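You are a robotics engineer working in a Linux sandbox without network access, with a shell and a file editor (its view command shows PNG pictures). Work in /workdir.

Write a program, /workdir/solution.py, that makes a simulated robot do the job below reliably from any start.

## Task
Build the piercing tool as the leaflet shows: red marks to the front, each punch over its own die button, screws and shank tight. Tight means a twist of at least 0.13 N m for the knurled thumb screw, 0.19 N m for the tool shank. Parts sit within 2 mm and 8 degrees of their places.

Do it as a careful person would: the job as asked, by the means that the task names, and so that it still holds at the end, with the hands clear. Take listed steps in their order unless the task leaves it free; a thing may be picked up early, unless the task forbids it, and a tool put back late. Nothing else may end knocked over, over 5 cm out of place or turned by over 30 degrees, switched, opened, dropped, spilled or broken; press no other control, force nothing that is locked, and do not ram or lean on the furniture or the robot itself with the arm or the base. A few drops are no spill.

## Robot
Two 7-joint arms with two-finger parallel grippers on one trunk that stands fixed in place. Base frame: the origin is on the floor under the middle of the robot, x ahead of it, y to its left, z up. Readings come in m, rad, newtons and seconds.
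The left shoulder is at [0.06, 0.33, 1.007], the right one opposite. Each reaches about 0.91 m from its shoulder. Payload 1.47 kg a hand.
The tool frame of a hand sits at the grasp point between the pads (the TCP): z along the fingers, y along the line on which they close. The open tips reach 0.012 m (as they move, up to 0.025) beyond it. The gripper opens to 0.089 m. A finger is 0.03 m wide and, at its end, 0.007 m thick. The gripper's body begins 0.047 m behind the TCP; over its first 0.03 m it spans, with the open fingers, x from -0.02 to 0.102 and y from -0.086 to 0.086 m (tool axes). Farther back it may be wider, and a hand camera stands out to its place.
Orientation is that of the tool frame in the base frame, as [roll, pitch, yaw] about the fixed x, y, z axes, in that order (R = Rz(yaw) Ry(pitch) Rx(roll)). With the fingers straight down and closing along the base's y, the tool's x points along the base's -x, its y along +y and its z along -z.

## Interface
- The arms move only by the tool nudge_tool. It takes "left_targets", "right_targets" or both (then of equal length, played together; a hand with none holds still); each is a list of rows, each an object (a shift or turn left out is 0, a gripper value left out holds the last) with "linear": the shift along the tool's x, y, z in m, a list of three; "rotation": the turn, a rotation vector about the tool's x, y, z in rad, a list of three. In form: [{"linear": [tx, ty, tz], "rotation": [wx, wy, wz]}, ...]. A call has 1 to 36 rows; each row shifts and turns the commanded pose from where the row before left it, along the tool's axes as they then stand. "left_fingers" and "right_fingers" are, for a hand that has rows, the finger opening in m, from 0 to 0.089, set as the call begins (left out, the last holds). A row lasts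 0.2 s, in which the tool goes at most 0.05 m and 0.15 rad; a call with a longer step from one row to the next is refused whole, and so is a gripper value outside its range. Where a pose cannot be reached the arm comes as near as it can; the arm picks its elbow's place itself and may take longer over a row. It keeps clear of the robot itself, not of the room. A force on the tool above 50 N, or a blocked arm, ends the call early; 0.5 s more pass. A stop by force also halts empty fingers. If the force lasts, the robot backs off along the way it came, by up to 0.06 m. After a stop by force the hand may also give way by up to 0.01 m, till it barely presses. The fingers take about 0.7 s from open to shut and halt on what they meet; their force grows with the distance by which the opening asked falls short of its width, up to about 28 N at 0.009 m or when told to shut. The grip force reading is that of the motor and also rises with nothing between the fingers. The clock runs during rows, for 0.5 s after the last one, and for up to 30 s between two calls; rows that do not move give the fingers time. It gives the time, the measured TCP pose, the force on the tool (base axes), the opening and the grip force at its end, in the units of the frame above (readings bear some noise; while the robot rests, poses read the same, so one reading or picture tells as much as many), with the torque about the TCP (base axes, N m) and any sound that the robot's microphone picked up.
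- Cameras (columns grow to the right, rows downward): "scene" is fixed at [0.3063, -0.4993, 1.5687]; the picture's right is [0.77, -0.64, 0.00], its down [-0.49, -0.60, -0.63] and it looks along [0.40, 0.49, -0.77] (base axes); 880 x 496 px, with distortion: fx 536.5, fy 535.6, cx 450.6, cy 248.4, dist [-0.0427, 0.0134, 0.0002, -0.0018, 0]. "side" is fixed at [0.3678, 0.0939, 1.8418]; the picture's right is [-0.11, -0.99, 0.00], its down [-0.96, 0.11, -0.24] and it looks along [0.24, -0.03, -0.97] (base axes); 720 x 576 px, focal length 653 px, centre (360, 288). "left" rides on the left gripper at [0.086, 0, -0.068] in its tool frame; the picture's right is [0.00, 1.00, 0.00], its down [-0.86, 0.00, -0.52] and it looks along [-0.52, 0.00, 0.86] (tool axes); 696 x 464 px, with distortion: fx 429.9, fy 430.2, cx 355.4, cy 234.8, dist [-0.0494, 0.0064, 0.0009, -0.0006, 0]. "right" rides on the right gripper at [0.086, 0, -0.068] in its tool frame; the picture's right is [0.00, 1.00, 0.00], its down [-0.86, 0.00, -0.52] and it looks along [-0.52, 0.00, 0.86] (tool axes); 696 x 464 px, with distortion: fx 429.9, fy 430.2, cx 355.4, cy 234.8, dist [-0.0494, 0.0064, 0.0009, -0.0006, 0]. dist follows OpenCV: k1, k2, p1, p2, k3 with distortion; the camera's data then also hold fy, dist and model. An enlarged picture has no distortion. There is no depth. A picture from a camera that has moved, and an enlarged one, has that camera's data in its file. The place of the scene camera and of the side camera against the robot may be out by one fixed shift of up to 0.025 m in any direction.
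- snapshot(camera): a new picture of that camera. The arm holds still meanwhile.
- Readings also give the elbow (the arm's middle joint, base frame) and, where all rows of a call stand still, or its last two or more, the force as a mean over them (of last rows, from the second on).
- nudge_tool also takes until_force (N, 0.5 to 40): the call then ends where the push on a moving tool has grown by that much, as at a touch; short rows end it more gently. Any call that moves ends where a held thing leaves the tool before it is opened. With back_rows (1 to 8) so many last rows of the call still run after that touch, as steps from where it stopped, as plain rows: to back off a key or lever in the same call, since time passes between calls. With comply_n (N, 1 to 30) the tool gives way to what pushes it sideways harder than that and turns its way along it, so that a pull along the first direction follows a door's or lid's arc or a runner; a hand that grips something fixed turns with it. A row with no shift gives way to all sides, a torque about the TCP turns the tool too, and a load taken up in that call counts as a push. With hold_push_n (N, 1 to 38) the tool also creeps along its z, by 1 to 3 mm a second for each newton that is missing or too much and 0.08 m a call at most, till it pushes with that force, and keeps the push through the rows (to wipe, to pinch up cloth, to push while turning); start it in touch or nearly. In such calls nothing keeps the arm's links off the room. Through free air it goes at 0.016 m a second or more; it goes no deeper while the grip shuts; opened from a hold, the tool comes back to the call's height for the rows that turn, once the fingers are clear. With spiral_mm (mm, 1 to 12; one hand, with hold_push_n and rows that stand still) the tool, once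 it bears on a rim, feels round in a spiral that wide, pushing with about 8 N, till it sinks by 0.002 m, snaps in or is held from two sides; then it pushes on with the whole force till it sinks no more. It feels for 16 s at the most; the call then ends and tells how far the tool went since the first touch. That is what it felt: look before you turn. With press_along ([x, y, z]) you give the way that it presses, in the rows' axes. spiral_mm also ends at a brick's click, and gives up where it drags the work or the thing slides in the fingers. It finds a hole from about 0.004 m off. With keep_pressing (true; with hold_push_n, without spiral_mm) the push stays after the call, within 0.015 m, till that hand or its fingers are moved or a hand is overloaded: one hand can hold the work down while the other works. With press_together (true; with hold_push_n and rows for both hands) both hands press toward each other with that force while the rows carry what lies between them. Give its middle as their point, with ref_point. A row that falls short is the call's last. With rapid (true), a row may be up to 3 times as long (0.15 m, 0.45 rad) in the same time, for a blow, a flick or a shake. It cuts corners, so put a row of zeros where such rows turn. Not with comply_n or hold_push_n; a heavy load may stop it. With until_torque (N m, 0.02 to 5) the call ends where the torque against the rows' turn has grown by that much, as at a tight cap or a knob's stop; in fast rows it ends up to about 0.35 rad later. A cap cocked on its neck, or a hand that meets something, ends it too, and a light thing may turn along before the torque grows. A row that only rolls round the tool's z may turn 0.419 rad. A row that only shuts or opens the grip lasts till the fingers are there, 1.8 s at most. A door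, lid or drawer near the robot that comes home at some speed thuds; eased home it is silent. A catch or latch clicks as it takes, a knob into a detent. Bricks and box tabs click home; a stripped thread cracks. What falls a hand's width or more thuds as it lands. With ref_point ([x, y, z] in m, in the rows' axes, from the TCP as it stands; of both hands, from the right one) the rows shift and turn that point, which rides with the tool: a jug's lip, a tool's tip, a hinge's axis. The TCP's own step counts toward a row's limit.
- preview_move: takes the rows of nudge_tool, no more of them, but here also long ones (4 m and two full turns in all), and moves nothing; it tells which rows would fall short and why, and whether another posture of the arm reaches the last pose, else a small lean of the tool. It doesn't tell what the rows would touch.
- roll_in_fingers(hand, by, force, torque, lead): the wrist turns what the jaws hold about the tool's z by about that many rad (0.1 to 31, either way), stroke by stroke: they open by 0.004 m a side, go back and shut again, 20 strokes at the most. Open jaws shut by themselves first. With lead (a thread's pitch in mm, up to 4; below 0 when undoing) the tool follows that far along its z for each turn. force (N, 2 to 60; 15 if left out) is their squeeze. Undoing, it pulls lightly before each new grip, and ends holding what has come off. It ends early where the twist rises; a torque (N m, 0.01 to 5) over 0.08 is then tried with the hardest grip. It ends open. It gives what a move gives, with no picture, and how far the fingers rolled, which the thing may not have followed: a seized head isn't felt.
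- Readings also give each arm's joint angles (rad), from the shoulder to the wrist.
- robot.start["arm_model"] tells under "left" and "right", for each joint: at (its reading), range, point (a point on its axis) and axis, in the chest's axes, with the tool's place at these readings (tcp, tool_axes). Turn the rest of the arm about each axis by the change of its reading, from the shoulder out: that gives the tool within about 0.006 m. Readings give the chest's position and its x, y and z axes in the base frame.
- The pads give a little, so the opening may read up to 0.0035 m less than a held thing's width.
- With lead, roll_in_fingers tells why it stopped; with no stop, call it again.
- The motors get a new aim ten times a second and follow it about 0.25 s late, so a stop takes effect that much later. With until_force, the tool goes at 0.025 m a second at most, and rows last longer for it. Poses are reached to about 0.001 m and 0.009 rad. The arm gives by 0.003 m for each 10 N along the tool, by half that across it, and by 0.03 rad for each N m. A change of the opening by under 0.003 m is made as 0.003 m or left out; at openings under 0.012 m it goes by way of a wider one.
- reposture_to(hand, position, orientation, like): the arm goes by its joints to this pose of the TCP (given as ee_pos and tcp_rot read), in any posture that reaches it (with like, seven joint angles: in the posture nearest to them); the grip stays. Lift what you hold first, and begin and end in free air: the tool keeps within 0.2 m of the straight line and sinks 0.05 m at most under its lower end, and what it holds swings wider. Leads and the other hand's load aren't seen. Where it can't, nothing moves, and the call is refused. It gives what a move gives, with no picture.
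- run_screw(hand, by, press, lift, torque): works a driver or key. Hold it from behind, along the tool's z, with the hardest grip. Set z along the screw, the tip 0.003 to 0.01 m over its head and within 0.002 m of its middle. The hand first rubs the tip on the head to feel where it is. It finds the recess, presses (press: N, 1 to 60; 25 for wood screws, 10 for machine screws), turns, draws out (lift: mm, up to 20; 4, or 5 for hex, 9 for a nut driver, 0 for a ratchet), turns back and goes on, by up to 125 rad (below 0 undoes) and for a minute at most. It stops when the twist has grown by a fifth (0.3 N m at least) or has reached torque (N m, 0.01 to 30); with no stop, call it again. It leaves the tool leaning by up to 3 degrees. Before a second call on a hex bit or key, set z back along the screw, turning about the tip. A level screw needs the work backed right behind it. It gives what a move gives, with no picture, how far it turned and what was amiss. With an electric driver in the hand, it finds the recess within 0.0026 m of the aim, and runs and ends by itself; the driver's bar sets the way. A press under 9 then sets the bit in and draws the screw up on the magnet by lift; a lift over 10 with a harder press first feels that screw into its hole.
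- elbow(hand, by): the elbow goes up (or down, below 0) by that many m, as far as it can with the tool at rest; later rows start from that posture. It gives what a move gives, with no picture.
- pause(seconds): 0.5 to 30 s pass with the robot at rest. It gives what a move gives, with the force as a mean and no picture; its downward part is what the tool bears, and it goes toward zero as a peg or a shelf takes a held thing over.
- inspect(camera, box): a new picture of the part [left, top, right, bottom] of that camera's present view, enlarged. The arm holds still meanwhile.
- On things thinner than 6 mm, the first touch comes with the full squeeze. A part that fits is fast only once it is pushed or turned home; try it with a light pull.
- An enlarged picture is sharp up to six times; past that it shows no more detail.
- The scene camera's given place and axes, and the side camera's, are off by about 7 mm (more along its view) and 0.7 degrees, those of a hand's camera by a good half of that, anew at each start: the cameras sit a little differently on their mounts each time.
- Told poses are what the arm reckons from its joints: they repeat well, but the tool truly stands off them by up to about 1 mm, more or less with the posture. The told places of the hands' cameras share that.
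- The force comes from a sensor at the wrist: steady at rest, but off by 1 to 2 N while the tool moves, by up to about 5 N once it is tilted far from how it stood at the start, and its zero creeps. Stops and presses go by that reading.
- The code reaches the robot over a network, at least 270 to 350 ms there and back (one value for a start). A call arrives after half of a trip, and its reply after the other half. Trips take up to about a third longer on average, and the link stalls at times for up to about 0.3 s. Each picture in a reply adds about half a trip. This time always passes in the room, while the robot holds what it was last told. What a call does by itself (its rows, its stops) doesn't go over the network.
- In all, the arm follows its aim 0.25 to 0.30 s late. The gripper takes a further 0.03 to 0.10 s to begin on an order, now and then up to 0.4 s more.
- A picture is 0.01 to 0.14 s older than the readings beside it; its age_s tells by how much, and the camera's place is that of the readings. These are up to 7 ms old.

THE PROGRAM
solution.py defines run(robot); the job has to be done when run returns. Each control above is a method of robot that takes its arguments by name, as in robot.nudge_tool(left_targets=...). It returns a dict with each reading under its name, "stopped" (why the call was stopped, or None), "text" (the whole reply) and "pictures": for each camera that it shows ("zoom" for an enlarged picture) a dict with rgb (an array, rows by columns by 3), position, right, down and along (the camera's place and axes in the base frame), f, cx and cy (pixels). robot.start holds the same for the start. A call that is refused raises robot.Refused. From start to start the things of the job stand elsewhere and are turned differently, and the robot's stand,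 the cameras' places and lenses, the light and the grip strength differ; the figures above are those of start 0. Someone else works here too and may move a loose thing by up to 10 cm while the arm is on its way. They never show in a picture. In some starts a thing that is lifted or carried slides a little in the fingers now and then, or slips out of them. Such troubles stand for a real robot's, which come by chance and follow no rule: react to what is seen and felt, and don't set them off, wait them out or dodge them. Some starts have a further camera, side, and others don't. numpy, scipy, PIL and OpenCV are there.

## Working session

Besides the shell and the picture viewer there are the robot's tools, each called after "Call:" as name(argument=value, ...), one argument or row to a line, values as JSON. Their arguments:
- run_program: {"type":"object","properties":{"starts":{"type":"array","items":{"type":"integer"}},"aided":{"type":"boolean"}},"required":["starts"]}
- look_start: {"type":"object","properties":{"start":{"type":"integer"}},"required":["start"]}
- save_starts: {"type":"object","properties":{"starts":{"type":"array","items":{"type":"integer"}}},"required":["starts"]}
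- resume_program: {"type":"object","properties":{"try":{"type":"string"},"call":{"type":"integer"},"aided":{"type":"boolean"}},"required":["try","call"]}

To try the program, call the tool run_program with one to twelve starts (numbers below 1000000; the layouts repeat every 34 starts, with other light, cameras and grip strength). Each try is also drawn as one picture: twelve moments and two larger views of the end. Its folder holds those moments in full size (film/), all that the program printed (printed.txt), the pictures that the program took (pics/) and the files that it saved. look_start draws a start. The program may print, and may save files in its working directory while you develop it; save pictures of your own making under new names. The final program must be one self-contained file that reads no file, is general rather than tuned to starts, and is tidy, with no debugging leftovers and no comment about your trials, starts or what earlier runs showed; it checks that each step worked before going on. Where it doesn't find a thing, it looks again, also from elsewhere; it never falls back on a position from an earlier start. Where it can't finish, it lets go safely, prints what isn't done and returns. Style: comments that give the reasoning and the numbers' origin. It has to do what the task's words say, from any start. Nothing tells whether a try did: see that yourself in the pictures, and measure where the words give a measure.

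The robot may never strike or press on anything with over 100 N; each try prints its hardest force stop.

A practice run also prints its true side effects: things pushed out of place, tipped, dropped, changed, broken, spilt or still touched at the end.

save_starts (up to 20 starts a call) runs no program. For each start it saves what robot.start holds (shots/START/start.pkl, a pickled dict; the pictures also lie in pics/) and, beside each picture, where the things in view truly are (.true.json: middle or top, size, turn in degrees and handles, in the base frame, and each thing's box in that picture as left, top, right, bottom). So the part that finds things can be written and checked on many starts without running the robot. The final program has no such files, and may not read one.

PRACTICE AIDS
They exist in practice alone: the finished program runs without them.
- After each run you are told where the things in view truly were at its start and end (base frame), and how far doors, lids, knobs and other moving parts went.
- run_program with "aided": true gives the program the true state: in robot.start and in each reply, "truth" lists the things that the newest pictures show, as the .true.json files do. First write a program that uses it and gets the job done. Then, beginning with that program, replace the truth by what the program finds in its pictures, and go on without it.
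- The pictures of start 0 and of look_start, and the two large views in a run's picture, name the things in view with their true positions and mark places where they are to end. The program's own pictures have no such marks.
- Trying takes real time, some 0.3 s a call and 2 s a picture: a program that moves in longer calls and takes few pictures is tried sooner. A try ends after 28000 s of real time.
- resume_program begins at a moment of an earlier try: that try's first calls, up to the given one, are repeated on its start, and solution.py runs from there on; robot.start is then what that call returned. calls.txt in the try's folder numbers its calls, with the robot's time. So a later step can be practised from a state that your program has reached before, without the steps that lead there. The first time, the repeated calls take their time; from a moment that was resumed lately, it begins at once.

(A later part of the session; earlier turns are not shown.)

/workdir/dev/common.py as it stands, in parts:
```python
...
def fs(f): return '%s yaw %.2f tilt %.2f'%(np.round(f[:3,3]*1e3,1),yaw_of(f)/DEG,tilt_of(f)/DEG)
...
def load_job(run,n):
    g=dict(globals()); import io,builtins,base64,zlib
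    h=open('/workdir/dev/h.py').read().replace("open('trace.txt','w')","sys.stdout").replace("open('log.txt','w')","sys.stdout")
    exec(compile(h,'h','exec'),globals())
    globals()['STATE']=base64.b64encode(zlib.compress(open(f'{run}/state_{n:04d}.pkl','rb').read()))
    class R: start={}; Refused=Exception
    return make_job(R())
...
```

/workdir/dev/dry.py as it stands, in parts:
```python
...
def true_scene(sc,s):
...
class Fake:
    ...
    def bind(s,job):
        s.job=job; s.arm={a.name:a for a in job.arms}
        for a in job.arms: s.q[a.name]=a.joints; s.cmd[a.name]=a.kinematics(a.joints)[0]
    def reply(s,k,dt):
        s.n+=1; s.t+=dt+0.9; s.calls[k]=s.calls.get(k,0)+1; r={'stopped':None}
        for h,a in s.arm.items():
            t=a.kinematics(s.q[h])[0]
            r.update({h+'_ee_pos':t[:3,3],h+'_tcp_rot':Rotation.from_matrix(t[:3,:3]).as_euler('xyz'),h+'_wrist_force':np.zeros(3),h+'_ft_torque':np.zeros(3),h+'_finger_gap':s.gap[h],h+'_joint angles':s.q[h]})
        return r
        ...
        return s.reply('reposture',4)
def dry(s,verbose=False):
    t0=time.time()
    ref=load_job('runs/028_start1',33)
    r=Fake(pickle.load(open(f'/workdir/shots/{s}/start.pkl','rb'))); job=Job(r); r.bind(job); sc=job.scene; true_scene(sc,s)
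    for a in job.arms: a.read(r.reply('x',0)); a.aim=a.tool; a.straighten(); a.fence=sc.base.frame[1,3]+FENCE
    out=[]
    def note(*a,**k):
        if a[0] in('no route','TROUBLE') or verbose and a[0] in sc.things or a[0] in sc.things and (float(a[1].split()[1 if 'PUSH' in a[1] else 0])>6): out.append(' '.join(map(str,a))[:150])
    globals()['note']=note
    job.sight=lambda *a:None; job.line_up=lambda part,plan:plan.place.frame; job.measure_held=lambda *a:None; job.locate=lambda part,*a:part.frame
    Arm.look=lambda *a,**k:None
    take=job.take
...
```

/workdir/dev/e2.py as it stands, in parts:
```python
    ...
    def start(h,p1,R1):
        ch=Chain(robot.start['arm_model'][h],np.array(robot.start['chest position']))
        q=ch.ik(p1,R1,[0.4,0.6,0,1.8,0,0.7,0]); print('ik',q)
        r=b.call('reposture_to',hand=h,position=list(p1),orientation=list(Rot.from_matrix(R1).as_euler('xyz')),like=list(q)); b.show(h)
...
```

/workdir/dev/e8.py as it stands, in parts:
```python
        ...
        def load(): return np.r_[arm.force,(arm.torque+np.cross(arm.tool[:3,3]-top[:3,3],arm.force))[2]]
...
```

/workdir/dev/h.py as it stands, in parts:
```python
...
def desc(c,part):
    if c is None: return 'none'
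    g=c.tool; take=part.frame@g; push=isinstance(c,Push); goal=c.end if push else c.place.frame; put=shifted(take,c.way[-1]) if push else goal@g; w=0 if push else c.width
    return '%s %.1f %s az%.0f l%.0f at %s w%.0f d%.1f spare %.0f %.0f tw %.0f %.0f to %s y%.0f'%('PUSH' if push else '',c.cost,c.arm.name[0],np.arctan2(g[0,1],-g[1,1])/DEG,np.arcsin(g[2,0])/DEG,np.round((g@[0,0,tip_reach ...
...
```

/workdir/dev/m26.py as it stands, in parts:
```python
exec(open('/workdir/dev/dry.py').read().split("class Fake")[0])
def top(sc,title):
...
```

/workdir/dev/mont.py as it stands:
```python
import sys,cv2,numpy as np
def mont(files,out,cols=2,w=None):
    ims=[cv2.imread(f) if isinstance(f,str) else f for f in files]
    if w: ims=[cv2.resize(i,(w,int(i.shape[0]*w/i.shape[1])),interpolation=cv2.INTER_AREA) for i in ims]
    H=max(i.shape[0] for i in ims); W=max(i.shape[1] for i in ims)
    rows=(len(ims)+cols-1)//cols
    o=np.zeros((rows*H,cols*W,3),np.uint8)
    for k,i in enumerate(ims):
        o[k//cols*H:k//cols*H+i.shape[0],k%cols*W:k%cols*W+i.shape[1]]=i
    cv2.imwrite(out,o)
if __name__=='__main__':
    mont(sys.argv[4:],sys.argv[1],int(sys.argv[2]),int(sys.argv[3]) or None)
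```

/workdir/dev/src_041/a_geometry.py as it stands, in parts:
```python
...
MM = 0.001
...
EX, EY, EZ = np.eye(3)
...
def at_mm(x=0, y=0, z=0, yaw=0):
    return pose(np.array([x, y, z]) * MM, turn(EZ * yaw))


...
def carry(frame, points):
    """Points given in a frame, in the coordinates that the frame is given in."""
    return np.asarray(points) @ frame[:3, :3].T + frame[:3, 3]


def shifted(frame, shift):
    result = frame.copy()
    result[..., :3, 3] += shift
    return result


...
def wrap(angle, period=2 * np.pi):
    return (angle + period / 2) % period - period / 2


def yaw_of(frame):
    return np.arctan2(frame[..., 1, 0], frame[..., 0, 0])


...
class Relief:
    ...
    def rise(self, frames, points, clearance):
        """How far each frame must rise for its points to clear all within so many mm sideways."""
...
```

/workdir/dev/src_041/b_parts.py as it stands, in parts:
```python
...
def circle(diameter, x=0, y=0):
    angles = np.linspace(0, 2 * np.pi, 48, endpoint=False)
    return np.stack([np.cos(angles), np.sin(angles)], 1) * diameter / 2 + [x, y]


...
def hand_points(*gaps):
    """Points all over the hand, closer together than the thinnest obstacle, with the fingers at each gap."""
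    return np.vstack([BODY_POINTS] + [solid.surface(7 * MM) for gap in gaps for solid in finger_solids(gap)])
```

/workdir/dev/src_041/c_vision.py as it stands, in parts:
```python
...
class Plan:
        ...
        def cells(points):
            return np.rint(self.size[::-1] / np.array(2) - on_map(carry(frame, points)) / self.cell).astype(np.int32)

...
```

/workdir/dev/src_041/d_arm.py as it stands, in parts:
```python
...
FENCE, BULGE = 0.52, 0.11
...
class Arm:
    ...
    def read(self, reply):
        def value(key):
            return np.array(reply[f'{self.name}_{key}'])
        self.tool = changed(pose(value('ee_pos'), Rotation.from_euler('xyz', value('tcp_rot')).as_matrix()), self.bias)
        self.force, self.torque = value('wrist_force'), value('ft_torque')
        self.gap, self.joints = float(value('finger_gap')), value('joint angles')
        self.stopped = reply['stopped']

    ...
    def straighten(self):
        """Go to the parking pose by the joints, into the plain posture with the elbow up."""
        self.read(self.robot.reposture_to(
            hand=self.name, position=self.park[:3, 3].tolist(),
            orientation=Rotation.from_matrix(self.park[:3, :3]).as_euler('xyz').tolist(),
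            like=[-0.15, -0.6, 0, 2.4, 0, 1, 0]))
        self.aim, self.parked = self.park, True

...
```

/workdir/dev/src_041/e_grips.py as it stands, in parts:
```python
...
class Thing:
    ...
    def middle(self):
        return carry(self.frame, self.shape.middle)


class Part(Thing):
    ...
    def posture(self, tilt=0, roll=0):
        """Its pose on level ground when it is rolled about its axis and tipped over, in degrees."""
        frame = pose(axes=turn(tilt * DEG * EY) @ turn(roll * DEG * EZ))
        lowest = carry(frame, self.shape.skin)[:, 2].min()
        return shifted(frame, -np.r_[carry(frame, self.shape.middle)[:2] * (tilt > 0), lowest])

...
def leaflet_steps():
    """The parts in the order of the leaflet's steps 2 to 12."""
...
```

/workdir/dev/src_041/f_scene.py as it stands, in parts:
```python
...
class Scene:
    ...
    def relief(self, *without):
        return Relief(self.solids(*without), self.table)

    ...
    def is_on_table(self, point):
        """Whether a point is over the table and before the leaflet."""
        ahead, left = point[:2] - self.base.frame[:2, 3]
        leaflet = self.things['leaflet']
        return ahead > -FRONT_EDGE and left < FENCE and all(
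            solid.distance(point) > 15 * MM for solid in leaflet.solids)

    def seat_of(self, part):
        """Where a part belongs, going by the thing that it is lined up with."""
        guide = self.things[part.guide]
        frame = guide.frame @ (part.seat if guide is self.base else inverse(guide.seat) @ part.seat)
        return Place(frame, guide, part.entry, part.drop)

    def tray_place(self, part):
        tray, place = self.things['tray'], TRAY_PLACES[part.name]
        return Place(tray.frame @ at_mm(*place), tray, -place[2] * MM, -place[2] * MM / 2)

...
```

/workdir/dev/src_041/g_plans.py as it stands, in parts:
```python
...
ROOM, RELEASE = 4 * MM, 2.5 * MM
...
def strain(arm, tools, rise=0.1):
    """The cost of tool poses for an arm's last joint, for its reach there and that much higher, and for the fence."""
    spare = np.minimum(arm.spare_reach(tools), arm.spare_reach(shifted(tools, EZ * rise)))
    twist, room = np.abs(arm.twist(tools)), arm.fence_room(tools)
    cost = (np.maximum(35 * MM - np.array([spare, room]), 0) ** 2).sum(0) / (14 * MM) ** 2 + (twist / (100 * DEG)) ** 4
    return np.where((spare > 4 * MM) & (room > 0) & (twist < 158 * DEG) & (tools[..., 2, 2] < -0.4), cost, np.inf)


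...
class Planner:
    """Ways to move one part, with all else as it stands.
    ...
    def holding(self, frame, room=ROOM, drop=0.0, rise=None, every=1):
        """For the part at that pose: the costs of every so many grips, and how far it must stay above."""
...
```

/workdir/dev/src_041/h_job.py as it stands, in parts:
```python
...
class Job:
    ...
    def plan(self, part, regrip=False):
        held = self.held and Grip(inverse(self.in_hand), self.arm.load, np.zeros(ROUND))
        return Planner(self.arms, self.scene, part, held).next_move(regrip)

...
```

View /workdir/v/a.jpg

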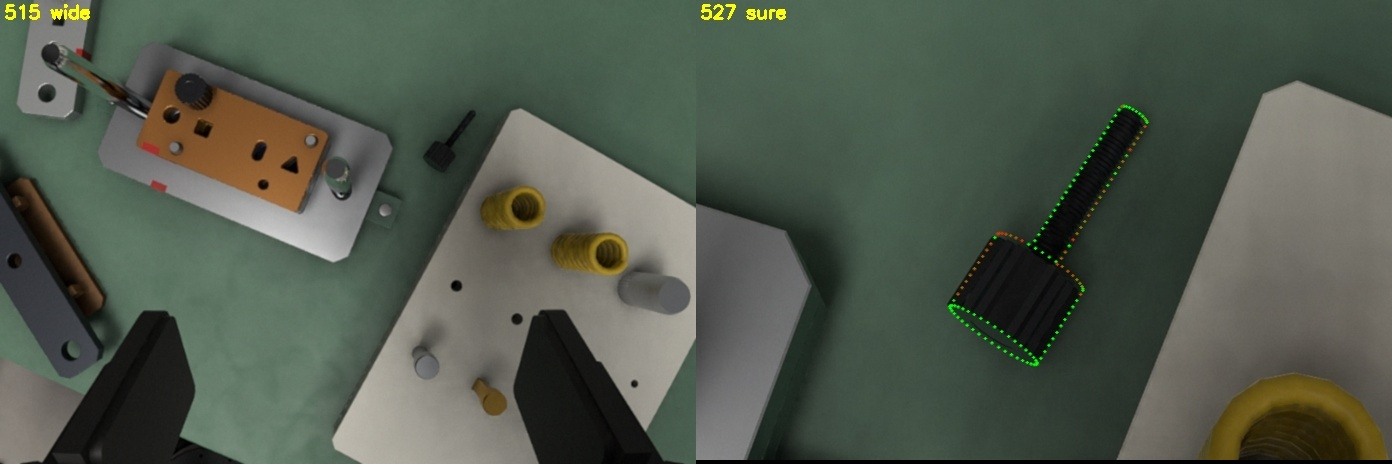

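```bash
cd /workdir; cat > dev/m46.py <<'E'
exec(open('/workdir/dev/common.py').read())
job=load_job('runs/042_start3',628); sc=job.scene; part=sc.things['right thumb screw']
print(fs(part.frame),part.frame[:3,2],part.middle)
P=Planner(job.arms,sc,part)
t0=time.time(); taking=P.holding(part.frame)[0]; print(time.time()-t0)
tools=part.frame@P.tools
ng=len(part.grips)
for a,arm in enumerate(job.arms):
    st=strain(arm,tools,0.13)
    for g in range(len(P.widths)):
        r=np.argmin(st[:,g]); 
        if np.isfinite(st[r,g]):
            w=P.widths[g]; rise=[P.relief.rise(tools[r,g],hand_points(w,w+2*ROOM),c)*1e3 for c in (1,4,7)]
            print(arm.name,g,'side' if g>=ng else 'top','z',np.round(tools[r,g][:3,2],2),'strain %.1f'%st[r,g],'rise',np.round(rise,1),'take %.1f'%taking[a,:,g].min())
seat=sc.seat_of(part); seating,r=P.holding(seat.frame,RELEASE,seat.drop)
print('seat',np.round(seating.min((0,1))[ng:],1))
pl=sc.tray_place(part); c,r=P.holding(pl.frame,ROOM,pl.drop); print('tray',np.round(c.min((0,1))[ng:],1))
E
OMP_NUM_THREADS=1 python3 dev/m46.py | cut -c1-200
```

```text
[ 806.9 -115.4  749. ] yaw -2.25 tilt 90.45 [-0.97  0.26 -0.01] [ 0.78 -0.11  0.75]
0.05791306495666504
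right 15 top z [ 0.9  -0.16 -0.41] strain 0.5 rise [ 98.  107.7 109.6] take inf
right 16 top z [ 0.9  -0.16 -0.41] strain 0.5 rise [100.2 101.2 109.8] take inf
right 17 top z [ 0.9  -0.16 -0.41] strain 0.5 rise [ 97.5 105.6 107.9] take inf
right 18 top z [ 0.9   0.02 -0.43] strain 0.3 rise [75.8 83.9 89.2] take inf
right 19 top z [ 0.9   0.02 -0.43] strain 0.3 rise [72.4 77.3 85.4] take inf
right 20 top z [ 0.9   0.02 -0.43] strain 0.3 rise [76.9 78.8 84.1] take inf
right 21 top z [ 0.89  0.15 -0.43] strain 0.4 rise [46.9 57.6 72.3] take inf
right 22 top z [ 0.89  0.15 -0.43] strain 0.4 rise [48.  57.6 66.6] take inf
right 23 top z [ 0.89  0.15 -0.43] strain 0.4 rise [56.7 63.7 67.7] take inf
right 24 top z [ 0.83  0.11 -0.55] strain 1.3 rise [66.5 73.8 74.4] take inf
right 25 top z [ 0.85  0.2  -0.49] strain 1.3 rise [51.6 51.6 69.6] take inf
right 26 top z [ 0.85  0.2  -0.49] strain 1.2 rise [52.5 56.4 60.4] take inf
right 27 top z [ 0.75  0.05 -0.66] strain 2.0 rise [68.  75.2 78.8] take inf
right 28 top z [ 0.75  0.05 -0.66] strain 2.0 rise [68.9 68.9 79.8] take inf
right 29 top z [ 0.75  0.05 -0.66] strain 2.0 rise [69.9 71.7 73.9] take inf
right 30 top z [ 0.66 -0.04 -0.75] strain 2.6 rise [72.  78.9 78.9] take inf
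right 31 top z [ 0.66 -0.04 -0.75] strain 2.5 rise [72.8 72.8 79.7] take inf
right 32 top z [ 0.66 -0.04 -0.75] strain 2.5 rise [73.6 73.6 80.5] take inf
right 45 side z [ 0.23  0.84 -0.5 ] strain 0.0 rise [ 99.2 101.7 101.7] take inf
right 46 side z [ 0.23  0.84 -0.5 ] strain 0.0 rise [ 99.2 101.8 101.8] take inf
right 47 side z [ 0.23  0.84 -0.5 ] strain 0.0 rise [ 92.   97.7 100.2] take inf
right 48 side z [ 0.23  0.84 -0.5 ] strain 0.0 rise [ 92.   97.8 100.3] take inf
right 49 side z [ 0.61  0.65 -0.45] strain 0.0 rise [ 93.6 103.  103. ] take inf
right 50 side z [ 0.61  0.65 -0.45] strain 0.0 rise [ 92.9  98.1 103. ] take inf
right 51 side z [ 0.61  0.65 -0.45] strain 0.0 rise [ 91.4  97.8 101.5] take inf
right 52 side z [ 0.61  0.65 -0.45] strain 0.0 rise [91.4 92.1 98.9] take inf
right 53 side z [ 0.64 -0.6  -0.49] strain 0.0 rise [110.5 110.5 117.3] take inf
right 54 side z [ 0.64 -0.6  -0.49] strain 0.0 rise [110.5 117.3 117.3] take inf
right 55 side z [ 0.64 -0.6  -0.49] strain 0.0 rise [108.2 108.2 108.2] take inf
right 56 side z [ 0.64 -0.6  -0.49] strain 0.0 rise [108.2 108.2 115. ] take inf
right 57 side z [ 0.7  -0.57 -0.43] strain 0.1 rise [114.5 121.3 121.3] take inf
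right 58 side z [ 0.7  -0.57 -0.43] strain 0.1 rise [114.5 121.3 121.3] take inf
right 59 side z [ 0.7  -0.57 -0.43] strain 0.1 rise [112.2 119.  119. ] take inf
right 60 side z [ 0.7  -0.57 -0.43] strain 0.1 rise [112.2 119.  119. ] take inf
right 61 side z [ 0.78 -0.46 -0.43] strain 0.1 rise [117.5 117.5 117.5] take inf
right 62 side z [ 0.78 -0.46 -0.43] strain 0.1 rise [117.5 117.5 117.5] take inf
right 63 side z [ 0.78 -0.46 -0.43] strain 0.1 rise [114.9 114.9 114.9] take inf
right 64 side z [ 0.78 -0.46 -0.43] strain 0.1 rise [109.6 114.9 114.9] take inf
right 65 side z [ 0.66 -0.04 -0.75] strain 2.7 rise [71.8 71.8 71.8] take inf
right 66 side z [ 0.66 -0.04 -0.75] strain 2.7 rise [71.8 71.8 71.8] take inf
right 67 side z [ 0.66 -0.04 -0.75] strain 2.7 rise [68.8 68.8 68.8] take inf
right 68 side z [ 0.66 -0.04 -0.75] strain 2.7 rise [68.9 68.9 68.9] take inf
right 69 side z [ 0.56 -0.15 -0.81] strain 3.1 rise [65.4 73.8 73.8] take inf
right 70 side z [ 0.56 -0.15 -0.81] strain 3.1 rise [73.8 73.9 73.9] take inf
right 71 side z [ 0.56 -0.15 -0.81] strain 3.1 rise [62.4 70.8 70.8] take inf
right 72 side z [ 0.56 -0.15 -0.81] strain 3.1 rise [70.8 70.9 70.9] take inf
right 73 side z [ 0.45 -0.27 -0.85] strain 3.4 rise [66.8 66.8 75.6] take inf
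right 74 side z [ 0.45 -0.27 -0.85] strain 3.4 rise [66.8 75.6 77.4] take inf
right 75 side z [ 0.45 -0.27 -0.85] strain 3.4 rise [55.1 63.8 72.6] take inf
right 76 side z [ 0.45 -0.27 -0.85] strain 3.4 rise [63.9 72.6 74.5] take inf
right 77 side z [ 0.1   0.33 -0.94] strain 6.8 rise [51.7 58.4 63.8] take inf
right 78 side z [ 0.1   0.33 -0.94] strain 6.3 rise [51.7 58.4 63.8] take inf
right 79 side z [ 0.1   0.33 -0.94] strain 6.8 rise [50.2 55.6 66.4] take inf
right 80 side z [ 0.1   0.33 -0.94] strain 6.3 rise [50.2 55.6 66.4] take inf
left 15 top z [ 0.86 -0.3  -0.41] strain 1.3 rise [112.8 122.4 122.4] take inf
left 16 top z [ 0.86 -0.3  -0.41] strain 1.3 rise [107.  114.9 124.6] take inf
left 17 top z [ 0.86 -0.3  -0.41] strain 1.2 rise [111.4 117.  119. ] take inf
left 18 top z [ 0.84 -0.22 -0.49] strain 2.4 rise [100.6 110.  110. ] take inf
left 19 top z [ 0.84 -0.22 -0.49] strain 2.3 rise [ 95.2 105.2 111.7] take inf
left 20 top z [ 0.82 -0.31 -0.49] strain 2.3 rise [109.9 112.6 115.3] take inf
left 21 top z [ 0.82 -0.11 -0.56] strain 3.2 rise [88.3 97.  97. ] take inf
left 22 top z [ 0.82 -0.11 -0.56] strain 3.2 rise [89.7 89.7 98.5] take inf
left 23 top z [ 0.82 -0.11 -0.56] strain 3.1 rise [ 88.3  94.  100.2] take inf
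left 24 top z [ 0.77 -0.09 -0.63] strain 3.8 rise [82.9 91.1 91.1] take inf
left 25 top z [ 0.77 -0.09 -0.63] strain 3.8 rise [84.1 84.1 92.3] take inf
left 26 top z [ 0.77 -0.09 -0.63] strain 3.8 rise [80.8 85.3 92.6] take inf
left 27 top z [ 0.75  0.05 -0.66] strain 4.3 rise [68.  75.2 78.8] take inf
left 28 top z [ 0.75  0.05 -0.66] strain 4.3 rise [68.9 68.9 79.8] take inf
left 29 top z [ 0.75  0.05 -0.66] strain 4.3 rise [69.9 71.7 73.9] take inf
left 30 top z [ 0.66 -0.04 -0.75] strain 4.8 rise [72.  78.9 78.9] take inf
left 31 top z [ 0.66 -0.04 -0.75] strain 4.8 rise [72.8 72.8 79.7] take inf
left 32 top z [ 0.66 -0.04 -0.75] strain 4.8 rise [73.6 73.6 80.5] take inf
left 49 side z [ 0.27 -0.67 -0.69] strain 1.5 rise [57.4 57.4 57.4] take inf
left 50 side z [ 0.27 -0.67 -0.69] strain 0.9 rise [48.  59.6 59.6] take inf
left 51 side z [ 0.27 -0.67 -0.69] strain 1.7 rise [48.8 55.1 58.1] take inf
left 52 side z [ 0.27 -0.67 -0.69] strain 1.1 rise [48.3 55.1 57.3] take inf
left 53 side z [ 0.64 -0.6  -0.49] strain 0.0 rise [110.5 110.5 117.3] take inf
left 54 side z [ 0.64 -0.6  -0.49] strain 0.0 rise [110.5 117.3 117.3] take inf
left 55 side z [ 0.64 -0.6  -0.49] strain 0.0 rise [108.2 108.2 108.2] take inf
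left 56 side z [ 0.64 -0.6  -0.49] strain 0.0 rise [108.2 108.2 115. ] take inf
left 57 side z [ 0.7  -0.57 -0.43] strain 0.0 rise [114.5 121.3 121.3] take inf
left 58 side z [ 0.7  -0.57 -0.43] strain 0.0 rise [114.5 121.3 121.3] take inf
left 59 side z [ 0.7  -0.57 -0.43] strain 0.0 rise [112.2 119.  119. ] take inf
left 60 side z [ 0.7  -0.57 -0.43] strain 0.0 rise [112.2 119.  119. ] take inf
left 61 side z [ 0.78 -0.46 -0.43] strain 0.0 rise [117.5 117.5 117.5] take inf
left 62 side z [ 0.78 -0.46 -0.43] strain 0.0 rise [117.5 117.5 117.5] take inf
left 63 side z [ 0.78 -0.46 -0.43] strain 0.0 rise [114.9 114.9 114.9] take inf
left 64 side z [ 0.78 -0.46 -0.43] strain 0.0 rise [109.6 114.9 114.9] take inf
left 65 side z [ 0.63 -0.16 -0.76] strain 5.3 rise [78.6 78.6 78.6] take inf
left 66 side z [ 0.66 -0.04 -0.75] strain 5.2 rise [71.8 71.8 71.8] take inf
left 67 side z [ 0.63 -0.16 -0.76] strain 5.3 rise [75.6 75.6 75.6] take inf
left 68 side z [ 0.66 -0.04 -0.75] strain 5.2 rise [68.9 68.9 68.9] take inf
left 69 side z [ 0.56 -0.15 -0.81] strain 6.6 rise [65.4 73.8 73.8] take inf
left 70 side z [ 0.56 -0.15 -0.81] strain 6.1 rise [73.8 73.9 73.9] take inf
left 71 side z [ 0.56 -0.15 -0.81] strain 6.6 rise [62.4 70.8 70.8] take inf
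left 72 side z [ 0.56 -0.15 -0.81] strain 6.1 rise [70.8 70.9 70.9] take inf
left 73 side z [ 0.49 -0.13 -0.86] strain 10.0 rise [60.5 60.5 69.4] take inf
left 74 side z [ 0.49 -0.13 -0.86] strain 9.0 rise [60.5 69.4 69.4] take inf
left 75 side z [ 0.49 -0.13 -0.86] strain 10.4 rise [48.5 57.5 66.4] take inf
left 76 side z [ 0.49 -0.13 -0.86] strain 9.3 rise [57.5 66.4 66.4] take inf
seat [inf inf inf inf inf inf inf inf inf inf inf inf inf inf inf inf inf 1.5 inf 1.9 1.7 1.  1.7 1.  1.5 1.  1.5 1.  1.3 1.1 1.3 1.1 1.3 0.7 1.2 0.6 1.5 0.9 1.6 0.9 1.6 1.  inf 1.2 inf inf inf inf in
 inf inf inf inf inf inf inf inf inf inf inf inf inf inf inf]
tray [inf inf inf inf inf inf inf inf inf inf inf inf inf inf inf inf inf inf inf inf 0.2 0.2 0.2 0.2 0.2 0.2 0.2 0.2 0.2 0.2 0.2 0.2 0.2 0.  0.5 0.  0.5 0.2 0.5 0.5 0.8 0.5 0.8 0.7 inf inf inf inf in
 inf inf inf inf inf inf inf inf inf inf inf inf inf inf inf]
```

```bash
cd /workdir; for d in runs/*; do if [ -f $d/log.txt ]; then n=$(grep -c "DROP" $d/log.txt); last=$(tail -2 $d/log.txt | head -1 | cut -d' ' -f1); s=$(grep -E "TROUBLE" $d/log.txt | grep -E "slipped|moved in" | cut -c1-60 | head -6 | tr '\n' ';'); echo "$d calls=$(wc -l < $d/calls.txt) drops=$n $s"; fi; done | tail -50 | cut -c1-300
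```

```text
runs/010_start2 calls=17 drops=0 
runs/011_start2 calls=17 drops=0 
runs/012_start2 calls=142 drops=0 
runs/013_start2 calls=93 drops=0 
runs/014_start2 calls=100 drops=0 
runs/015_start2 calls=117 drops=0 
runs/016_start2 calls=4 drops=0 
runs/017_start2 calls=77 drops=0 
runs/018_start2 calls=40 drops=0 
runs/019_start2 calls=125 drops=0 
runs/020_start2 calls=212 drops=0 
runs/021_start2 calls=123 drops=0 
runs/022_start2 calls=143 drops=0 
runs/023_start2 calls=168 drops=0 
runs/024_start2 calls=80 drops=0 
runs/025_start2 calls=551 drops=0 
runs/026_start2 calls=320 drops=0 
runs/027_start2 calls=302 drops=0 
runs/028_start1 calls=289 drops=0 
runs/028_start3 calls=1651 drops=0 82 TROUBLE packing plate it slipped out of the fingers;167 TROUBLE die plate it has moved in the fingers;1437 TROUBLE oblong punch it slipped out of the fingers;
runs/029_start1 calls=180 drops=0 
runs/030_start1 calls=143 drops=0 65 TROUBLE right dowel pin it has moved in the fingers;
runs/031_start1 calls=221 drops=0 
runs/032_start1 calls=352 drops=0 
runs/033_start1 calls=245 drops=0 
runs/034_start1 calls=240 drops=0 
runs/035_start4 calls=801 drops=0 
runs/036_start0 calls=1280 drops=0 803 TROUBLE square punch it slipped out of the fingers;
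runs/036_start9 calls=177 drops=0 
runs/037_start10 calls=38 drops=0 
runs/037_start11 calls=39 drops=0 
runs/037_start15 calls=39 drops=0 
runs/037_start5 calls=38 drops=0 
runs/037_start6 calls=38 drops=0 
runs/037_start7 calls=38 drops=0 
runs/037_start8 calls=38 drops=0 
runs/037_start9 calls=39 drops=0 
runs/038_start35 calls=258 drops=15 
runs/038_start41 calls=257 drops=15 
runs/039_start35 calls=321 drops=0 
runs/040_start41 calls=326 drops=0 
runs/041_start3 calls=873 drops=0 50 TROUBLE left dowel pin it slipped out of the fingers;124 TROUBLE die plate it has moved in the fingers;281 TROUBLE stripper plate it has moved in the fingers;590 TROUBLE left die spring it has moved in the fingers;
runs/042_start3 calls=629 drops=1 510 TROUBLE right thumb screw it slipped out of the fingers;
```

```bash
cd /workdir; cat runs/041_start3/printed.txt | head -40 | cut -c1-250; grep -n "held" runs/041_start3/log.txt | awk '{print $1,$3,$4,$5,$6,$7}' | tr '\n' ';' | cut -c1-2500
```

```text
left dowel pin: it slipped out of the fingers
die plate: it has moved in the fingers
stripper plate: it has moved in the fingers
left die spring: it has moved in the fingers
undone []
18:49 [ 0.14 -0.69 -0.13] [-0.52;32:73 [-0.09 0.11 -0.21] [-0.16 0.08;34:77 [ 0.34 0.12 -0.02] [;44:96 [-0.29 -0.17 -0.25] [-0.03 0.11;46:102 [-0.09 0.03 -0.08] [-0.02 0.1;56:116 [ 0.43 -0.04 -4. ];58:124 [-0.54 0.03 -0.7 ] [0.06;61:127 [-0.15 0.09 -0.27] [0.04 0.19;63:131 [ 0.08 -0.08 0.11] [;67:141 [0.73 0.1 0.88] [ 0.09;77:157 [-0.17 -0.06 -0.27] [ 0.06;79:161 [ 0.11 -0.04 -0.07] [-0.06;91:181 [-0.04 -0.17 -0.23] [-0.11 -0.;93:184 [ 0.02 0.01 -0.08] [;105:206 [-0.3 -0.26 -0.76] [-0.56 0.48;107:209 [0.14 0.13 0.22] [ 0.27;119:232 [ 0.22 0.45 -0.09] [;121:239 [ 0.04 -0. 0.08] [;133:261 [-0.03 -0.16 -0.66] [-0.05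 0.87;140:275 [ 0.13 -0.16 -3.14] [-0.13;142:281 [-0.5 0.04 -0.64] [-0.02 1.06;145:284 [ 0.26 -0.05 0.03] [;147:287 [-0.06 0.08 -0.14] [0.01 0.22;151:291 [-0.12 -0.13 0.36] [-0.09 0.23;162:315 [ 0.17 -0.46 -0.12] [-0.44;164:321 [-0.1 0.15 -0.21] [ 0.01;217:479 [ 0.12 -1.09 -0.24] [-0.75;219:482 [-0.03 -0.03 -0.26] [ 0.03;258:590 [-2.2 -3.81 -0.07] [-6.06 3.53;261:594 [ 0.01 0.04 -0. ];263:598 [-0.01 0. 0. ] [;267:608 [ 0.33 0.66 -3.09] [-0.13;277:629 [ 0.04 -0.03 -0.58] [-0.23;279:635 [ 0.09 -0.06 -0.45] [-0.2;289:650 [-0.12 0.31 -0.15] [-0.25 0.33;291:656 [-0.01 -0.13 -0.01] [ 0.08;301:671 [-0.68 -0.1 -0.42] [-0.15 0.57;303:677 [ 0.26 0.1 -0.09] [;313:692 [ 0.02 0.1 -0.13] [0.01;315:697 [ 0.01 0.01 -0.06] [;325:716 [-0.46 0.28 -0.17] [0.37 0.42;327:723 [ 0.03 0.13 -0.09] [;337:738 [ 0.12 0.08 -0.48] [;339:744 [-0.14 0.04 -0.37] [ 0.1;349:758 [-0.2 -0. -0.18] [0.04 0.01;351:770 [ 0.03 -0.03 -0.24] [-0.01;361:791 [ 0.15 -0.48 -0.55] [-0.58;363:794 [ 0.01 0.03 -0.14] [0.13;
```

```bash
cd /workdir; f(){ awk -v a=$2 -v b=$3 '$1>=a&&$1<=b' runs/$1/trace.txt | cut -c1-210; echo; }; f 028_start3 77 83; f 028_start3 1430 1438; f 036_start0 796 804; f 041_start3 44 51; grep -n "slip" runs/0[12]*_start2/printed.txt runs/0[12]*_start2/log.txt | cut -c1-200 | head
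```

```text
77 181.5 nudge l 6 {} [551.5 335.7 799.4] [-0.49  0.37  0.38  2.14  0.33  0.7   1.24] F [0.1 0.1 0.2] T [-0.01  0.01  0.02] gap 0.064 
79 184.2 nudge l 3 {'until_force': 8} [552.4 336.3 778.5] [-0.48  0.42  0.37  2.14  0.33  0.65  1.23] F [0.  0.1 0.3] T [-0.01 -0.01  0.03] gap 0.064 
80 186.0 nudge l 1 {'left_fingers': 0.0} [552.1 336.2 778.5] [-0.48  0.42  0.37  2.14  0.33  0.66  1.23] F [-0.9  0.2  0.5] T [ 0.09 -0.07  0.07] gap 0.056 
81 188.1 nudge l 2 {'until_force': 25} [552.  336.2 804. ] [-0.48  0.36  0.37  2.13  0.33  0.72  1.24] F [-0.2  0.  -2.5] T [ 0.   -0.03  0.03] gap 0.056 
82 190.4 nudge l 21 {} [569.9 303.2 873.1] [-0.43  0.27  0.38  2.04  0.32  0.88  1.36] F [-0.1  0.2 -0.1] T [-0.05 -0.03  0.03] gap 0.0 stopped in row 7 (left hand): the held thing left the tool; the commanded 
83 191.5 nudge l 1 {'left_fingers': 0.0} [569.9 303.2 873. ] [-0.43  0.27  0.38  2.04  0.32  0.88  1.36] F [-0.1  0.3  0.1] T [-0.05 -0.02  0.03] gap 0.0 

1431 3028.8 nudge r 1 {'right_fingers': 0.024} [ 608.9 -250.   850.3] [ 0.62  0.35 -0.63  2.14  1.28  0.7  -1.9 ] F [3.4 1.1 1.6] T [-0.24  0.49  0.22] gap 0.0236 hardest press of base, trunk or arm so far: 45 
1432 3030.1 nudge r 2 {} [ 609.5 -249.6  838.9] [ 0.61  0.38 -0.61  2.13  1.3   0.7  -1.92] F [3.8 1.2 1.7] T [-0.27  0.54  0.23] gap 0.0236 hardest press of base, trunk or arm so far: 45 N | stops so far: 7
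1434 3032.7 nudge r 3 {'until_force': 8} [ 609.9 -248.7  813.6] [ 0.61  0.45 -0.61  2.12  1.41  0.71 -2.  ] F [3.3 1.1 1.6] T [-0.26  0.48  0.21] gap 0.0236 hardest press of base, trunk or arm so far: 45 N | st
1435 3034.1 nudge r 1 {'right_fingers': 0.0} [ 609.8 -248.8  813.7] [ 0.61  0.45 -0.61  2.12  1.41  0.71 -2.  ] F [3.2 1.2 1.7] T [-0.24  0.5   0.21] gap 0.0156 hardest press of base, trunk or arm so far: 45 N 
1436 3036.1 nudge r 2 {'until_force': 25} [ 609.1 -249.6  838.6] [ 0.63  0.39 -0.64  2.13  1.32  0.71 -1.93] F [3.5 1.2 1.9] T [-0.31  0.54  0.21] gap 0.0156 hardest press of base, trunk or arm so far: 45 N | s
1437 3037.8 nudge r 17 {} [ 610.  -248.9  910.9] [ 0.68  0.22 -0.7   2.13  1.07  0.72 -1.7 ] F [3.3 0.8 2. ] T [-0.24  0.49  0.22] gap 0.0 hardest press of base, trunk or arm so far: 45 N | stops so far: 7 | st
1438 3038.9 nudge r 1 {'right_fingers': 0.0} [ 609.8 -248.9  910.6] [ 0.68  0.22 -0.69  2.13  1.07  0.72 -1.7 ] F [3.4 1.  1.7] T [-0.25  0.49  0.22] gap 0.0 hardest press of base, trunk or arm so far: 45 N | s

796 1635.7 nudge r 3 {} [706.9  41.7 911.4] [ 0.36  0.67  0.14  1.51  0.85  0.43 -1.29] F [-0.4  1.  -0.8] T [-0.06 -0.1  -0.07] gap 0.0156 
797 1638.6 nudge r 14 {'until_force': 12} [707.   42.6 905.5] [ 0.35  0.68  0.17  1.52  0.87  0.4  -1.33] F [-0.4  0.9  0.5] T [-0.04 -0.15 -0.09] gap 0.0152 stopped in row 10 (right hand): the force on the too
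798 1639.8 nudge r 2 {} [706.6  41.3 909.7] [ 0.36  0.67  0.15  1.52  0.85  0.42 -1.3 ] F [-0.6  1.  -0.9] T [-0.07 -0.11 -0.1 ] gap 0.0152 
799 1641.0 nudge r 2 {} [707.2  39.9 911.5] [ 0.36  0.67  0.14  1.51  0.84  0.43 -1.28] F [-0.5  1.  -0.8] T [-0.06 -0.07 -0.08] gap 0.0152 
800 1642.5 nudge r 3 {} [706.8  40.2 910.3] [ 0.36  0.67  0.14  1.52  0.84  0.43 -1.28] F [-0.6  0.9 -0.9] T [-0.05 -0.09 -0.08] gap 0.0152 
801 1643.9 nudge r 3 {} [706.5  40.7 911.3] [ 0.35  0.67  0.16  1.52  0.85  0.43 -1.3 ] F [-0.7  0.8 -0.9] T [-0.05 -0.11 -0.08] gap 0.0152 
802 1645.3 nudge r 3 {} [706.8  40.4 910. ] [ 0.35  0.67  0.16  1.52  0.85  0.42 -1.3 ] F [-0.4  0.9 -0.8] T [-0.06 -0.07 -0.07] gap 0.0152 
803 1648.1 nudge r 13 {'until_force': 12} [709.4  41.5 905.6] [ 0.33  0.69  0.19  1.52  0.87  0.39 -1.34] F [-0.7  0.9 -0.5] T [-0.04 -0.13 -0.09] gap 0.0 heard: thud | stopped in row 10 (right hand): the force
804 1649.1 nudge r 1 {'right_fingers': 0.0} [709.4  41.4 905.7] [ 0.33  0.69  0.19  1.52  0.87  0.39 -1.34] F [-0.7  0.9 -0.6] T [-0.03 -0.13 -0.1 ] gap 0.0 

45 125.9 nudge r 3 {'until_force': 8} [ 671.7 -153.9  799.2] [ 0.17  0.59  0.11  1.87 -0.02  0.34 -0.15] F [0.2 0.6 0. ] T [-0.09  0.02 -0.02] gap 0.0164 
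46 127.2 nudge r 1 {'right_fingers': 0.0} [ 671.8 -153.8  798.1] [ 0.17  0.59  0.11  1.87 -0.02  0.34 -0.15] F [ 0.   0.7 -0.2] T [-0.07  0.04 -0.01] gap 0.008 
47 129.3 nudge r 2 {'until_force': 25} [ 671.4 -153.6  823.3] [ 0.16  0.54  0.12  1.87 -0.01  0.39 -0.15] F [ 0.4  0.8 -0.2] T [-0.11  0.05 -0.03] gap 0.008 
48 133.5 nudge r 16 {} [683.8  57.1 905.3] [ 0.47  0.74  0.13  1.28 -0.14  0.78  0.11] F [ 0.4  0.7 -0.4] T [-0.1   0.03 -0.02] gap 0.008 
50 137.4 nudge r 7 {} [684.3  56.9 824.9] [ 0.48  0.84  0.11  1.34 -0.16  0.61  0.13] F [ 0.5  0.8 -0.1] T [-0.12  0.05 -0.02] gap 0.0 stopped in row 7 (right hand): the held thing left the tool; the commanded 
51 138.5 nudge r 1 {'right_fingers': 0.0} [684.3  56.9 825.1] [ 0.48  0.84  0.11  1.34 -0.16  0.61  0.13] F [ 0.5  0.8 -0.1] T [-0.11  0.05 -0.02] gap 0.0 

runs/025_start2/printed.txt:11:    raise Trouble('it slipped out of the fingers')
runs/025_start2/printed.txt:12:<run_path>.Trouble: it slipped out of the fingers
runs/025_start2/log.txt:257:    raise Trouble('it slipped out of the fingers')
runs/025_start2/log.txt:258:<run_path>.Trouble: it slipped out of the fingers
```

```bash
cd /workdir; cat dev/e13.py; grep -h -E "DROP|found" runs/038_start35/log.txt runs/038_start41/log.txt | cut -c1-90 | head -70; python3 - <<'E'
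import pickle,numpy as np
np.set_printoptions(precision=3,suppress=True,linewidth=200)
for s in (35,41):
    t=pickle.load(open(f'/workdir/dev/true{s}.pkl','rb'))
    for k,v in t.items(): print(s,k,v if not hasattr(v,'shape') else v[:3,3])
E
```

```text
@guarded
def run(job):
    job.survey(); sc=job.scene; snapshot_state(job)
    CHAOS['rng']=np.random.default_rng(int(sc.things['tray'].frame[0,3]*1e5))
    def sweep(tag):
        for arm in job.arms:
            for spot in MAP_SPOTS[arm.name][-3:]:
                job.view_from(arm,np.r_[sc.base.frame[:2,3]+spot,sc.table],0.33); note('sweep',view=arm.look())
        pickle.dump(job.robot.truth,open('truth_%d.pkl'%job.robot.n,'wb'))
    for part in sc.parts:
        if part.is_plate: continue
        part.guide='base'
        try:
            plan=job.plan(part); job.take(part,plan); CHAOS['arm']=True
            job.travel(plan.arm,shifted(plan.place.frame,EZ*plan.place.entry)@inverse(job.in_hand))
        except Trouble as e: note(part.name,e)
        CHAOS['arm']=False; job.held=None; job.arm.load=None; part.frame=None; part.on_tray=False
        job.arm.set_fingers(OPEN); job.withdraw(job.arm,0.03)
    sweep(0); snapshot_state(job); job.stand_clear()
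50 DROP at 2 16 [ 691.4 -182.9  894.7] yaw 15.85 tilt 159.86
65 DROP at 13 16 [722.7  -8.2 903. ] yaw -50.26 tilt 135.14
80 DROP at 20 26 [650.5  23.5 887.4] yaw 43.53 tilt 141.26
93 DROP at 7 17 [ 638.7 -100.5  885.5] yaw 27.65 tilt 159.98
107 DROP at 2 17 [ 573.6 -266.4  886.9] yaw -44.23 tilt 150.06
121 DROP at 8 18 [ 637.4 -161.8  886.8] yaw -42.19 tilt 139.64
135 DROP at 9 18 [ 705.3 -112.7  929.7] yaw 27.80 tilt 154.87
149 DROP at 11 19 [ 685.  -101.3  928.1] yaw 8.85 tilt 165.18
162 DROP at 2 17 [ 747.8 -183.4  903.6] yaw -4.29 tilt 155.00
176 DROP at 10 15 [706.1 -60.9 946.5] yaw 19.58 tilt 159.88
189 DROP at 4 18 [ 640.6 -168.4  921.1] yaw 18.04 tilt 144.84
202 DROP at 3 17 [ 635.7 -228.5  919.2] yaw 25.44 tilt 160.04
215 DROP at 13 17 [704.4  -4.  933.9] yaw 30.04 tilt 164.69
228 DROP at 8 19 [ 665.  -200.4  925.9] yaw 67.26 tilt 160.14
241 DROP at 5 17 [ 736.6 -234.9  890.9] yaw 26.74 tilt 164.99
49 DROP at 12 16 [685.8  45.2 903.9] yaw 29.78 tilt 160.01
62 DROP at 13 17 [720.1 -10.7 918.7] yaw -39.78 tilt 139.97
76 DROP at 5 15 [ 622.8 -111.2  884.5] yaw 32.82 tilt 135.07
91 DROP at 11 17 [697.   18.1 886. ] yaw 28.89 tilt 160.10
106 DROP at 13 17 [708.6  12.1 885.2] yaw -29.90 tilt 149.97
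120 DROP at 13 18 [699.6 -17.5 928.3] yaw -40.38 tilt 134.96
135 DROP at 2 19 [ 694.3 -284.2  908. ] yaw 20.97 tilt 155.01
148 DROP at 3 18 [ 686.8 -332.4  916. ] yaw 0.63 tilt 165.14
161 DROP at 3 18 [ 761.5 -183.8  905.3] yaw 1.22 tilt 150.01
174 DROP at 2 15 [ 759.  -252.8  904.3] yaw 10.58 tilt 159.89
187 DROP at 13 18 [704.   40.5 921. ] yaw 72.87 tilt 145.11
201 DROP at 5 17 [ 656.1 -194.7  920.4] yaw 21.45 tilt 159.74
214 DROP at 3 17 [ 640.9 -276.   919.5] yaw 20.61 tilt 165.15
227 DROP at 12 19 [695.2 -77.  964.9] yaw 58.35 tilt 160.04
240 DROP at 8 17 [ 729.6 -141.8  890.6] yaw 25.23 tilt 165.19
35 dowel [ 0.754 -0.009  0.786]
35 sq_b [ 0.605 -0.166  0.772]
35 ob_b [ 0.582 -0.183  0.77 ]
35 tr_b [ 0.604 -0.19   0.775]
35 spring [ 0.749 -0.097  0.752]
35 sq_p [ 0.608 -0.251  0.766]
35 ob_p [ 0.583 -0.004  0.741]
35 tr_p [ 0.652 -0.223  0.768]
35 screw [ 0.665 -0.147  0.747]
35 shank [ 0.743 -0.276  0.774]
41 dowel [0.621 0.034 0.743]
41 ro_b [ 0.609 -0.152  0.762]
41 sq_b [ 0.646 -0.023  0.746]
41 ob_b [ 0.628 -0.003  0.748]
41 tr_b [ 0.743 -0.15   0.748]
41 ro_p [0.676 0.003 0.765]
41 sq_p [ 0.782 -0.098  0.743]
41 tr_p [ 0.694 -0.113  0.741]
41 screw [ 0.783 -0.474  0.747]
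41 shank [ 0.733 -0.22   0.775]
41 spring [ 0.804 -0.228  0.776]
```

```bash
cd /workdir; cat > dev/falls.py <<'E'
"""Random resting poses of dropped parts on the true layouts."""
exec(open('/workdir/dev/dry.py').read().split("def dry(")[0])
load_job('runs/028_start1',33)
def note(*a,**k): pass
JOBS={}
def staged(s,k):
    if s not in JOBS:
        r=Fake(pickle.load(open(f'/workdir/shots/{s}/start.pkl','rb'))); job=Job(r); r.bind(job); true_scene(job.scene,s)
        JOBS[s]=job,{n:t.frame.copy() for n,t in job.scene.things.items()}
    job,frames=JOBS[s]; sc=job.scene; r=job.robot; job.held=None
    for n,f in frames.items(): sc.things[n].frame=f.copy()
    for a in job.arms: a.load=None; a.read(r.reply('x',0)); a.aim=a.tool; a.straighten(); a.fence=sc.base.frame[1,3]+FENCE
    for i,p in enumerate(sc.parts):
        p.done=p.seated=i<k; p.fallen=False; p.on_tray=i>=k and not p.is_plate; p.ghosts=[]
        if i<k: p.frame=shifted(sc.seat_of(p).frame,-EZ*p.thread)
    return job,sc.parts[k]
def fall(seed,plates=False):
    rng=np.random.default_rng(seed); s=int(rng.integers(17))
    ks=[i for i,p in enumerate(leaflet_steps_cached) if p.is_plate==plates]; job,part=staged(s,int(rng.choice(ks))); sc=job.scene
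    a,b=part.middle[:2],sc.seat_of(part).frame[:2,3]; rel=sc.relief(part)
    while True:
        p=a+(b-a)*np.clip(rng.uniform(-0.25,1.3),0,1); way=rng.normal(size=2)*rng.choice([0.025,0.06],p=[0.7,0.3])
        yaw=rng.uniform(0,2*np.pi)
        tilt,roll=(0,0) if plates else part.rests[rng.integers(len(part.rests))] if part.shape.lines and rng.random()<0.3 else (rng.choice([0,180]),0) if part.shape.lines else part.rests[-1]
        if plates: yaw=yaw_of(part.frame)+wrap(-np.pi/2-yaw_of(part.frame))*rng.random()+rng.normal()*0.3
        post_=at_mm(yaw=yaw)@part.posture(tilt,roll); pts=part.shape.skin
        for share in np.arange(1,0.3,-0.03):
            f=shifted(post_,np.r_[p+share*way,0]); f=shifted(f,EZ*rel.rise(f,pts,0))
            w=carry(f,pts); low=w[:,2].min(); cells=((w[:,:2]-rel.CORNER)/MM).astype(int); under=rel.widened[0][cells[:,0],cells[:,1]]
            if (under>low-1.5*MM).mean()>(0.5 if plates else 0.8) and sc.is_on_table(carry(f,part.shape.middle)):
                part.frame=f; part.fallen=tilt>0; part.on_tray=False; return job,part,s
leaflet_steps_cached=leaflet_steps()
def topview(job,part,extra=()):
    rel=job.scene.relief(); h=rel.widened[0]; im=np.clip((h-0.74)*2200+40,0,255).astype(np.uint8); im=cv2.cvtColor(im,cv2.COLOR_GRAY2BGR)
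    for pts,col in [(carry(part.frame,part.shape.skin),(0,0,255))]+list(extra):
        for c in ((pts[:,:2]-rel.CORNER)/MM).astype(int): cv2.circle(im,(int(c[1]),int(c[0])),1,col,-1)
    y=int((job.scene.base.frame[1,3]+0.75)*1000); lo=y-520 if not part.is_plate else y-200
    return im[230:680,lo:lo+720][::-1,::-1].copy()
E
cat > dev/m47.py <<'E'
exec(open('/workdir/dev/falls.py').read())
a,b=int(sys.argv[1]),int(sys.argv[2]); plates='p' in sys.argv; ims=[]; ok=0
for seed in range(a,b):
    job,part,s=fall(seed,plates); t0=time.time()
    try: plan=job.plan(part); ok+=1; txt=desc(plan,part)
    except Trouble as e:
        txt='FAIL'; im=topview(job,part); cv2.putText(im,'%d %s'%(seed,part.name),(4,24),0,0.8,(0,255,255),2); cv2.imwrite('v/f%03d.png'%seed,im)
    if txt=='FAIL' or 'v' in sys.argv: print(seed,s,part.name,np.round(part.middle*1e3),'%.0fs'%(time.time()-t0),txt[:110],flush=True)
print('ok',ok,'of',b-a)
E
rm -f v/f*.png; (OMP_NUM_THREADS=1 python3 dev/m47.py 0 40 > /tmp/a.txt 2>&1 &  OMP_NUM_THREADS=1 python3 dev/m47.py 40 80 > /tmp/b.txt 2>&1; wait); cat /tmp/a.txt /tmp/b.txt
```

```text
2 14 square die button [ 603. -277.  772.] 2s FAIL
3 13 right dowel pin [ 697. -134.  767.] 0s FAIL
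h:12: RuntimeWarning: invalid value encountered in arcsin
6 7 left die spring [ 694. -112.  752.] 0s FAIL
11 2 right dowel pin [ 753. -118.  743.] 0s FAIL
12 10 square die button [729. 118. 787.] 0s FAIL
13 15 oblong punch [ 689. -150.  746.] 0s FAIL
18 15 triangular die button [ 731. -169.  746.] 0s FAIL
20 15 oblong die button [ 671. -170.  748.] 0s FAIL
21 5 square punch [597. -99. 746.] 0s FAIL
23 0 round punch [695. -17. 836.] 0s FAIL
24 6 oblong die button [ 620. -216.  770.] 0s FAIL
25 8 round die button [ 582. -191.  770.] 0s FAIL
26 14 right thumb screw [ 796. -203.  772.] 0s FAIL
28 11 oblong punch [705.  -3. 836.] 0s FAIL
29 15 left dowel pin [668. -89. 765.] 0s FAIL
30 1 square die button [ 577. -121.  746.] 0s FAIL
32 14 round die button [702.  68. 787.] 0s FAIL
33 14 left thumb screw [744.  80. 770.] 0s FAIL
34 1 left dowel pin [756.  73. 765.] 0s FAIL
38 4 right thumb screw [ 715. -147.  772.] 0s FAIL
ok 20 of 40
40 9 round punch [ 761. -140.  746.] 0s FAIL
42 1 square punch [678. -97. 746.] 0s FAIL
h:12: RuntimeWarning: invalid value encountered in arcsin
44 11 right dowel pin [ 692. -204.  767.] 0s FAIL
49 0 triangular die button [ 668. -132.  770.] 0s FAIL
53 12 left dowel pin [718.   6. 765.] 0s FAIL
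55 16 oblong punch [680. -96. 746.] 0s FAIL
59 13 left die spring [693.  -4. 752.] 0s FAIL
60 2 oblong die button [ 627. -277.  770.] 0s FAIL
61 7 triangular die button [690. -55. 768.] 0s FAIL
63 7 left die spring [677. 106. 774.] 0s FAIL
65 2 left dowel pin [731. -65. 765.] 0s FAIL
69 0 left die spring [802. -35. 752.] 0s FAIL
70 10 triangular die button [747. -35. 747.] 0s FAIL
71 16 square die button [649. -38. 746.] 0s FAIL
75 11 square die button [ 587. -227.  770.] 0s FAIL
76 9 oblong punch [729. -30. 836.] 0s FAIL
77 1 square punch [749. -99. 746.] 0s FAIL
ok 23 of 40
```

```bash
cd /workdir; python3 - <<'E'
import cv2,glob,numpy as np
fs=sorted(glob.glob('v/f*.png'))[:30]; ims=[]
for f in fs:
    im=cv2.imread(f); r=np.argwhere((im[...,2]==255)&(im[...,1]==0)).mean(0).astype(int); p=cv2.copyMakeBorder(im,200,200,200,200,0)
    c=p[r[0]+200-130:r[0]+200+130,r[1]+200-150:r[1]+200+150].copy(); cv2.putText(c,f[3:6],(2,16),0,0.6,(0,255,255),2); ims.append(cv2.copyMakeBorder(c,1,1,1,1,0,value=(255,0,0)))
cv2.imwrite('v/a.png',np.vstack([np.hstack(ims[i:i+6]) for i in range(0,30,6)]))
E
```

```text
(no output)
```

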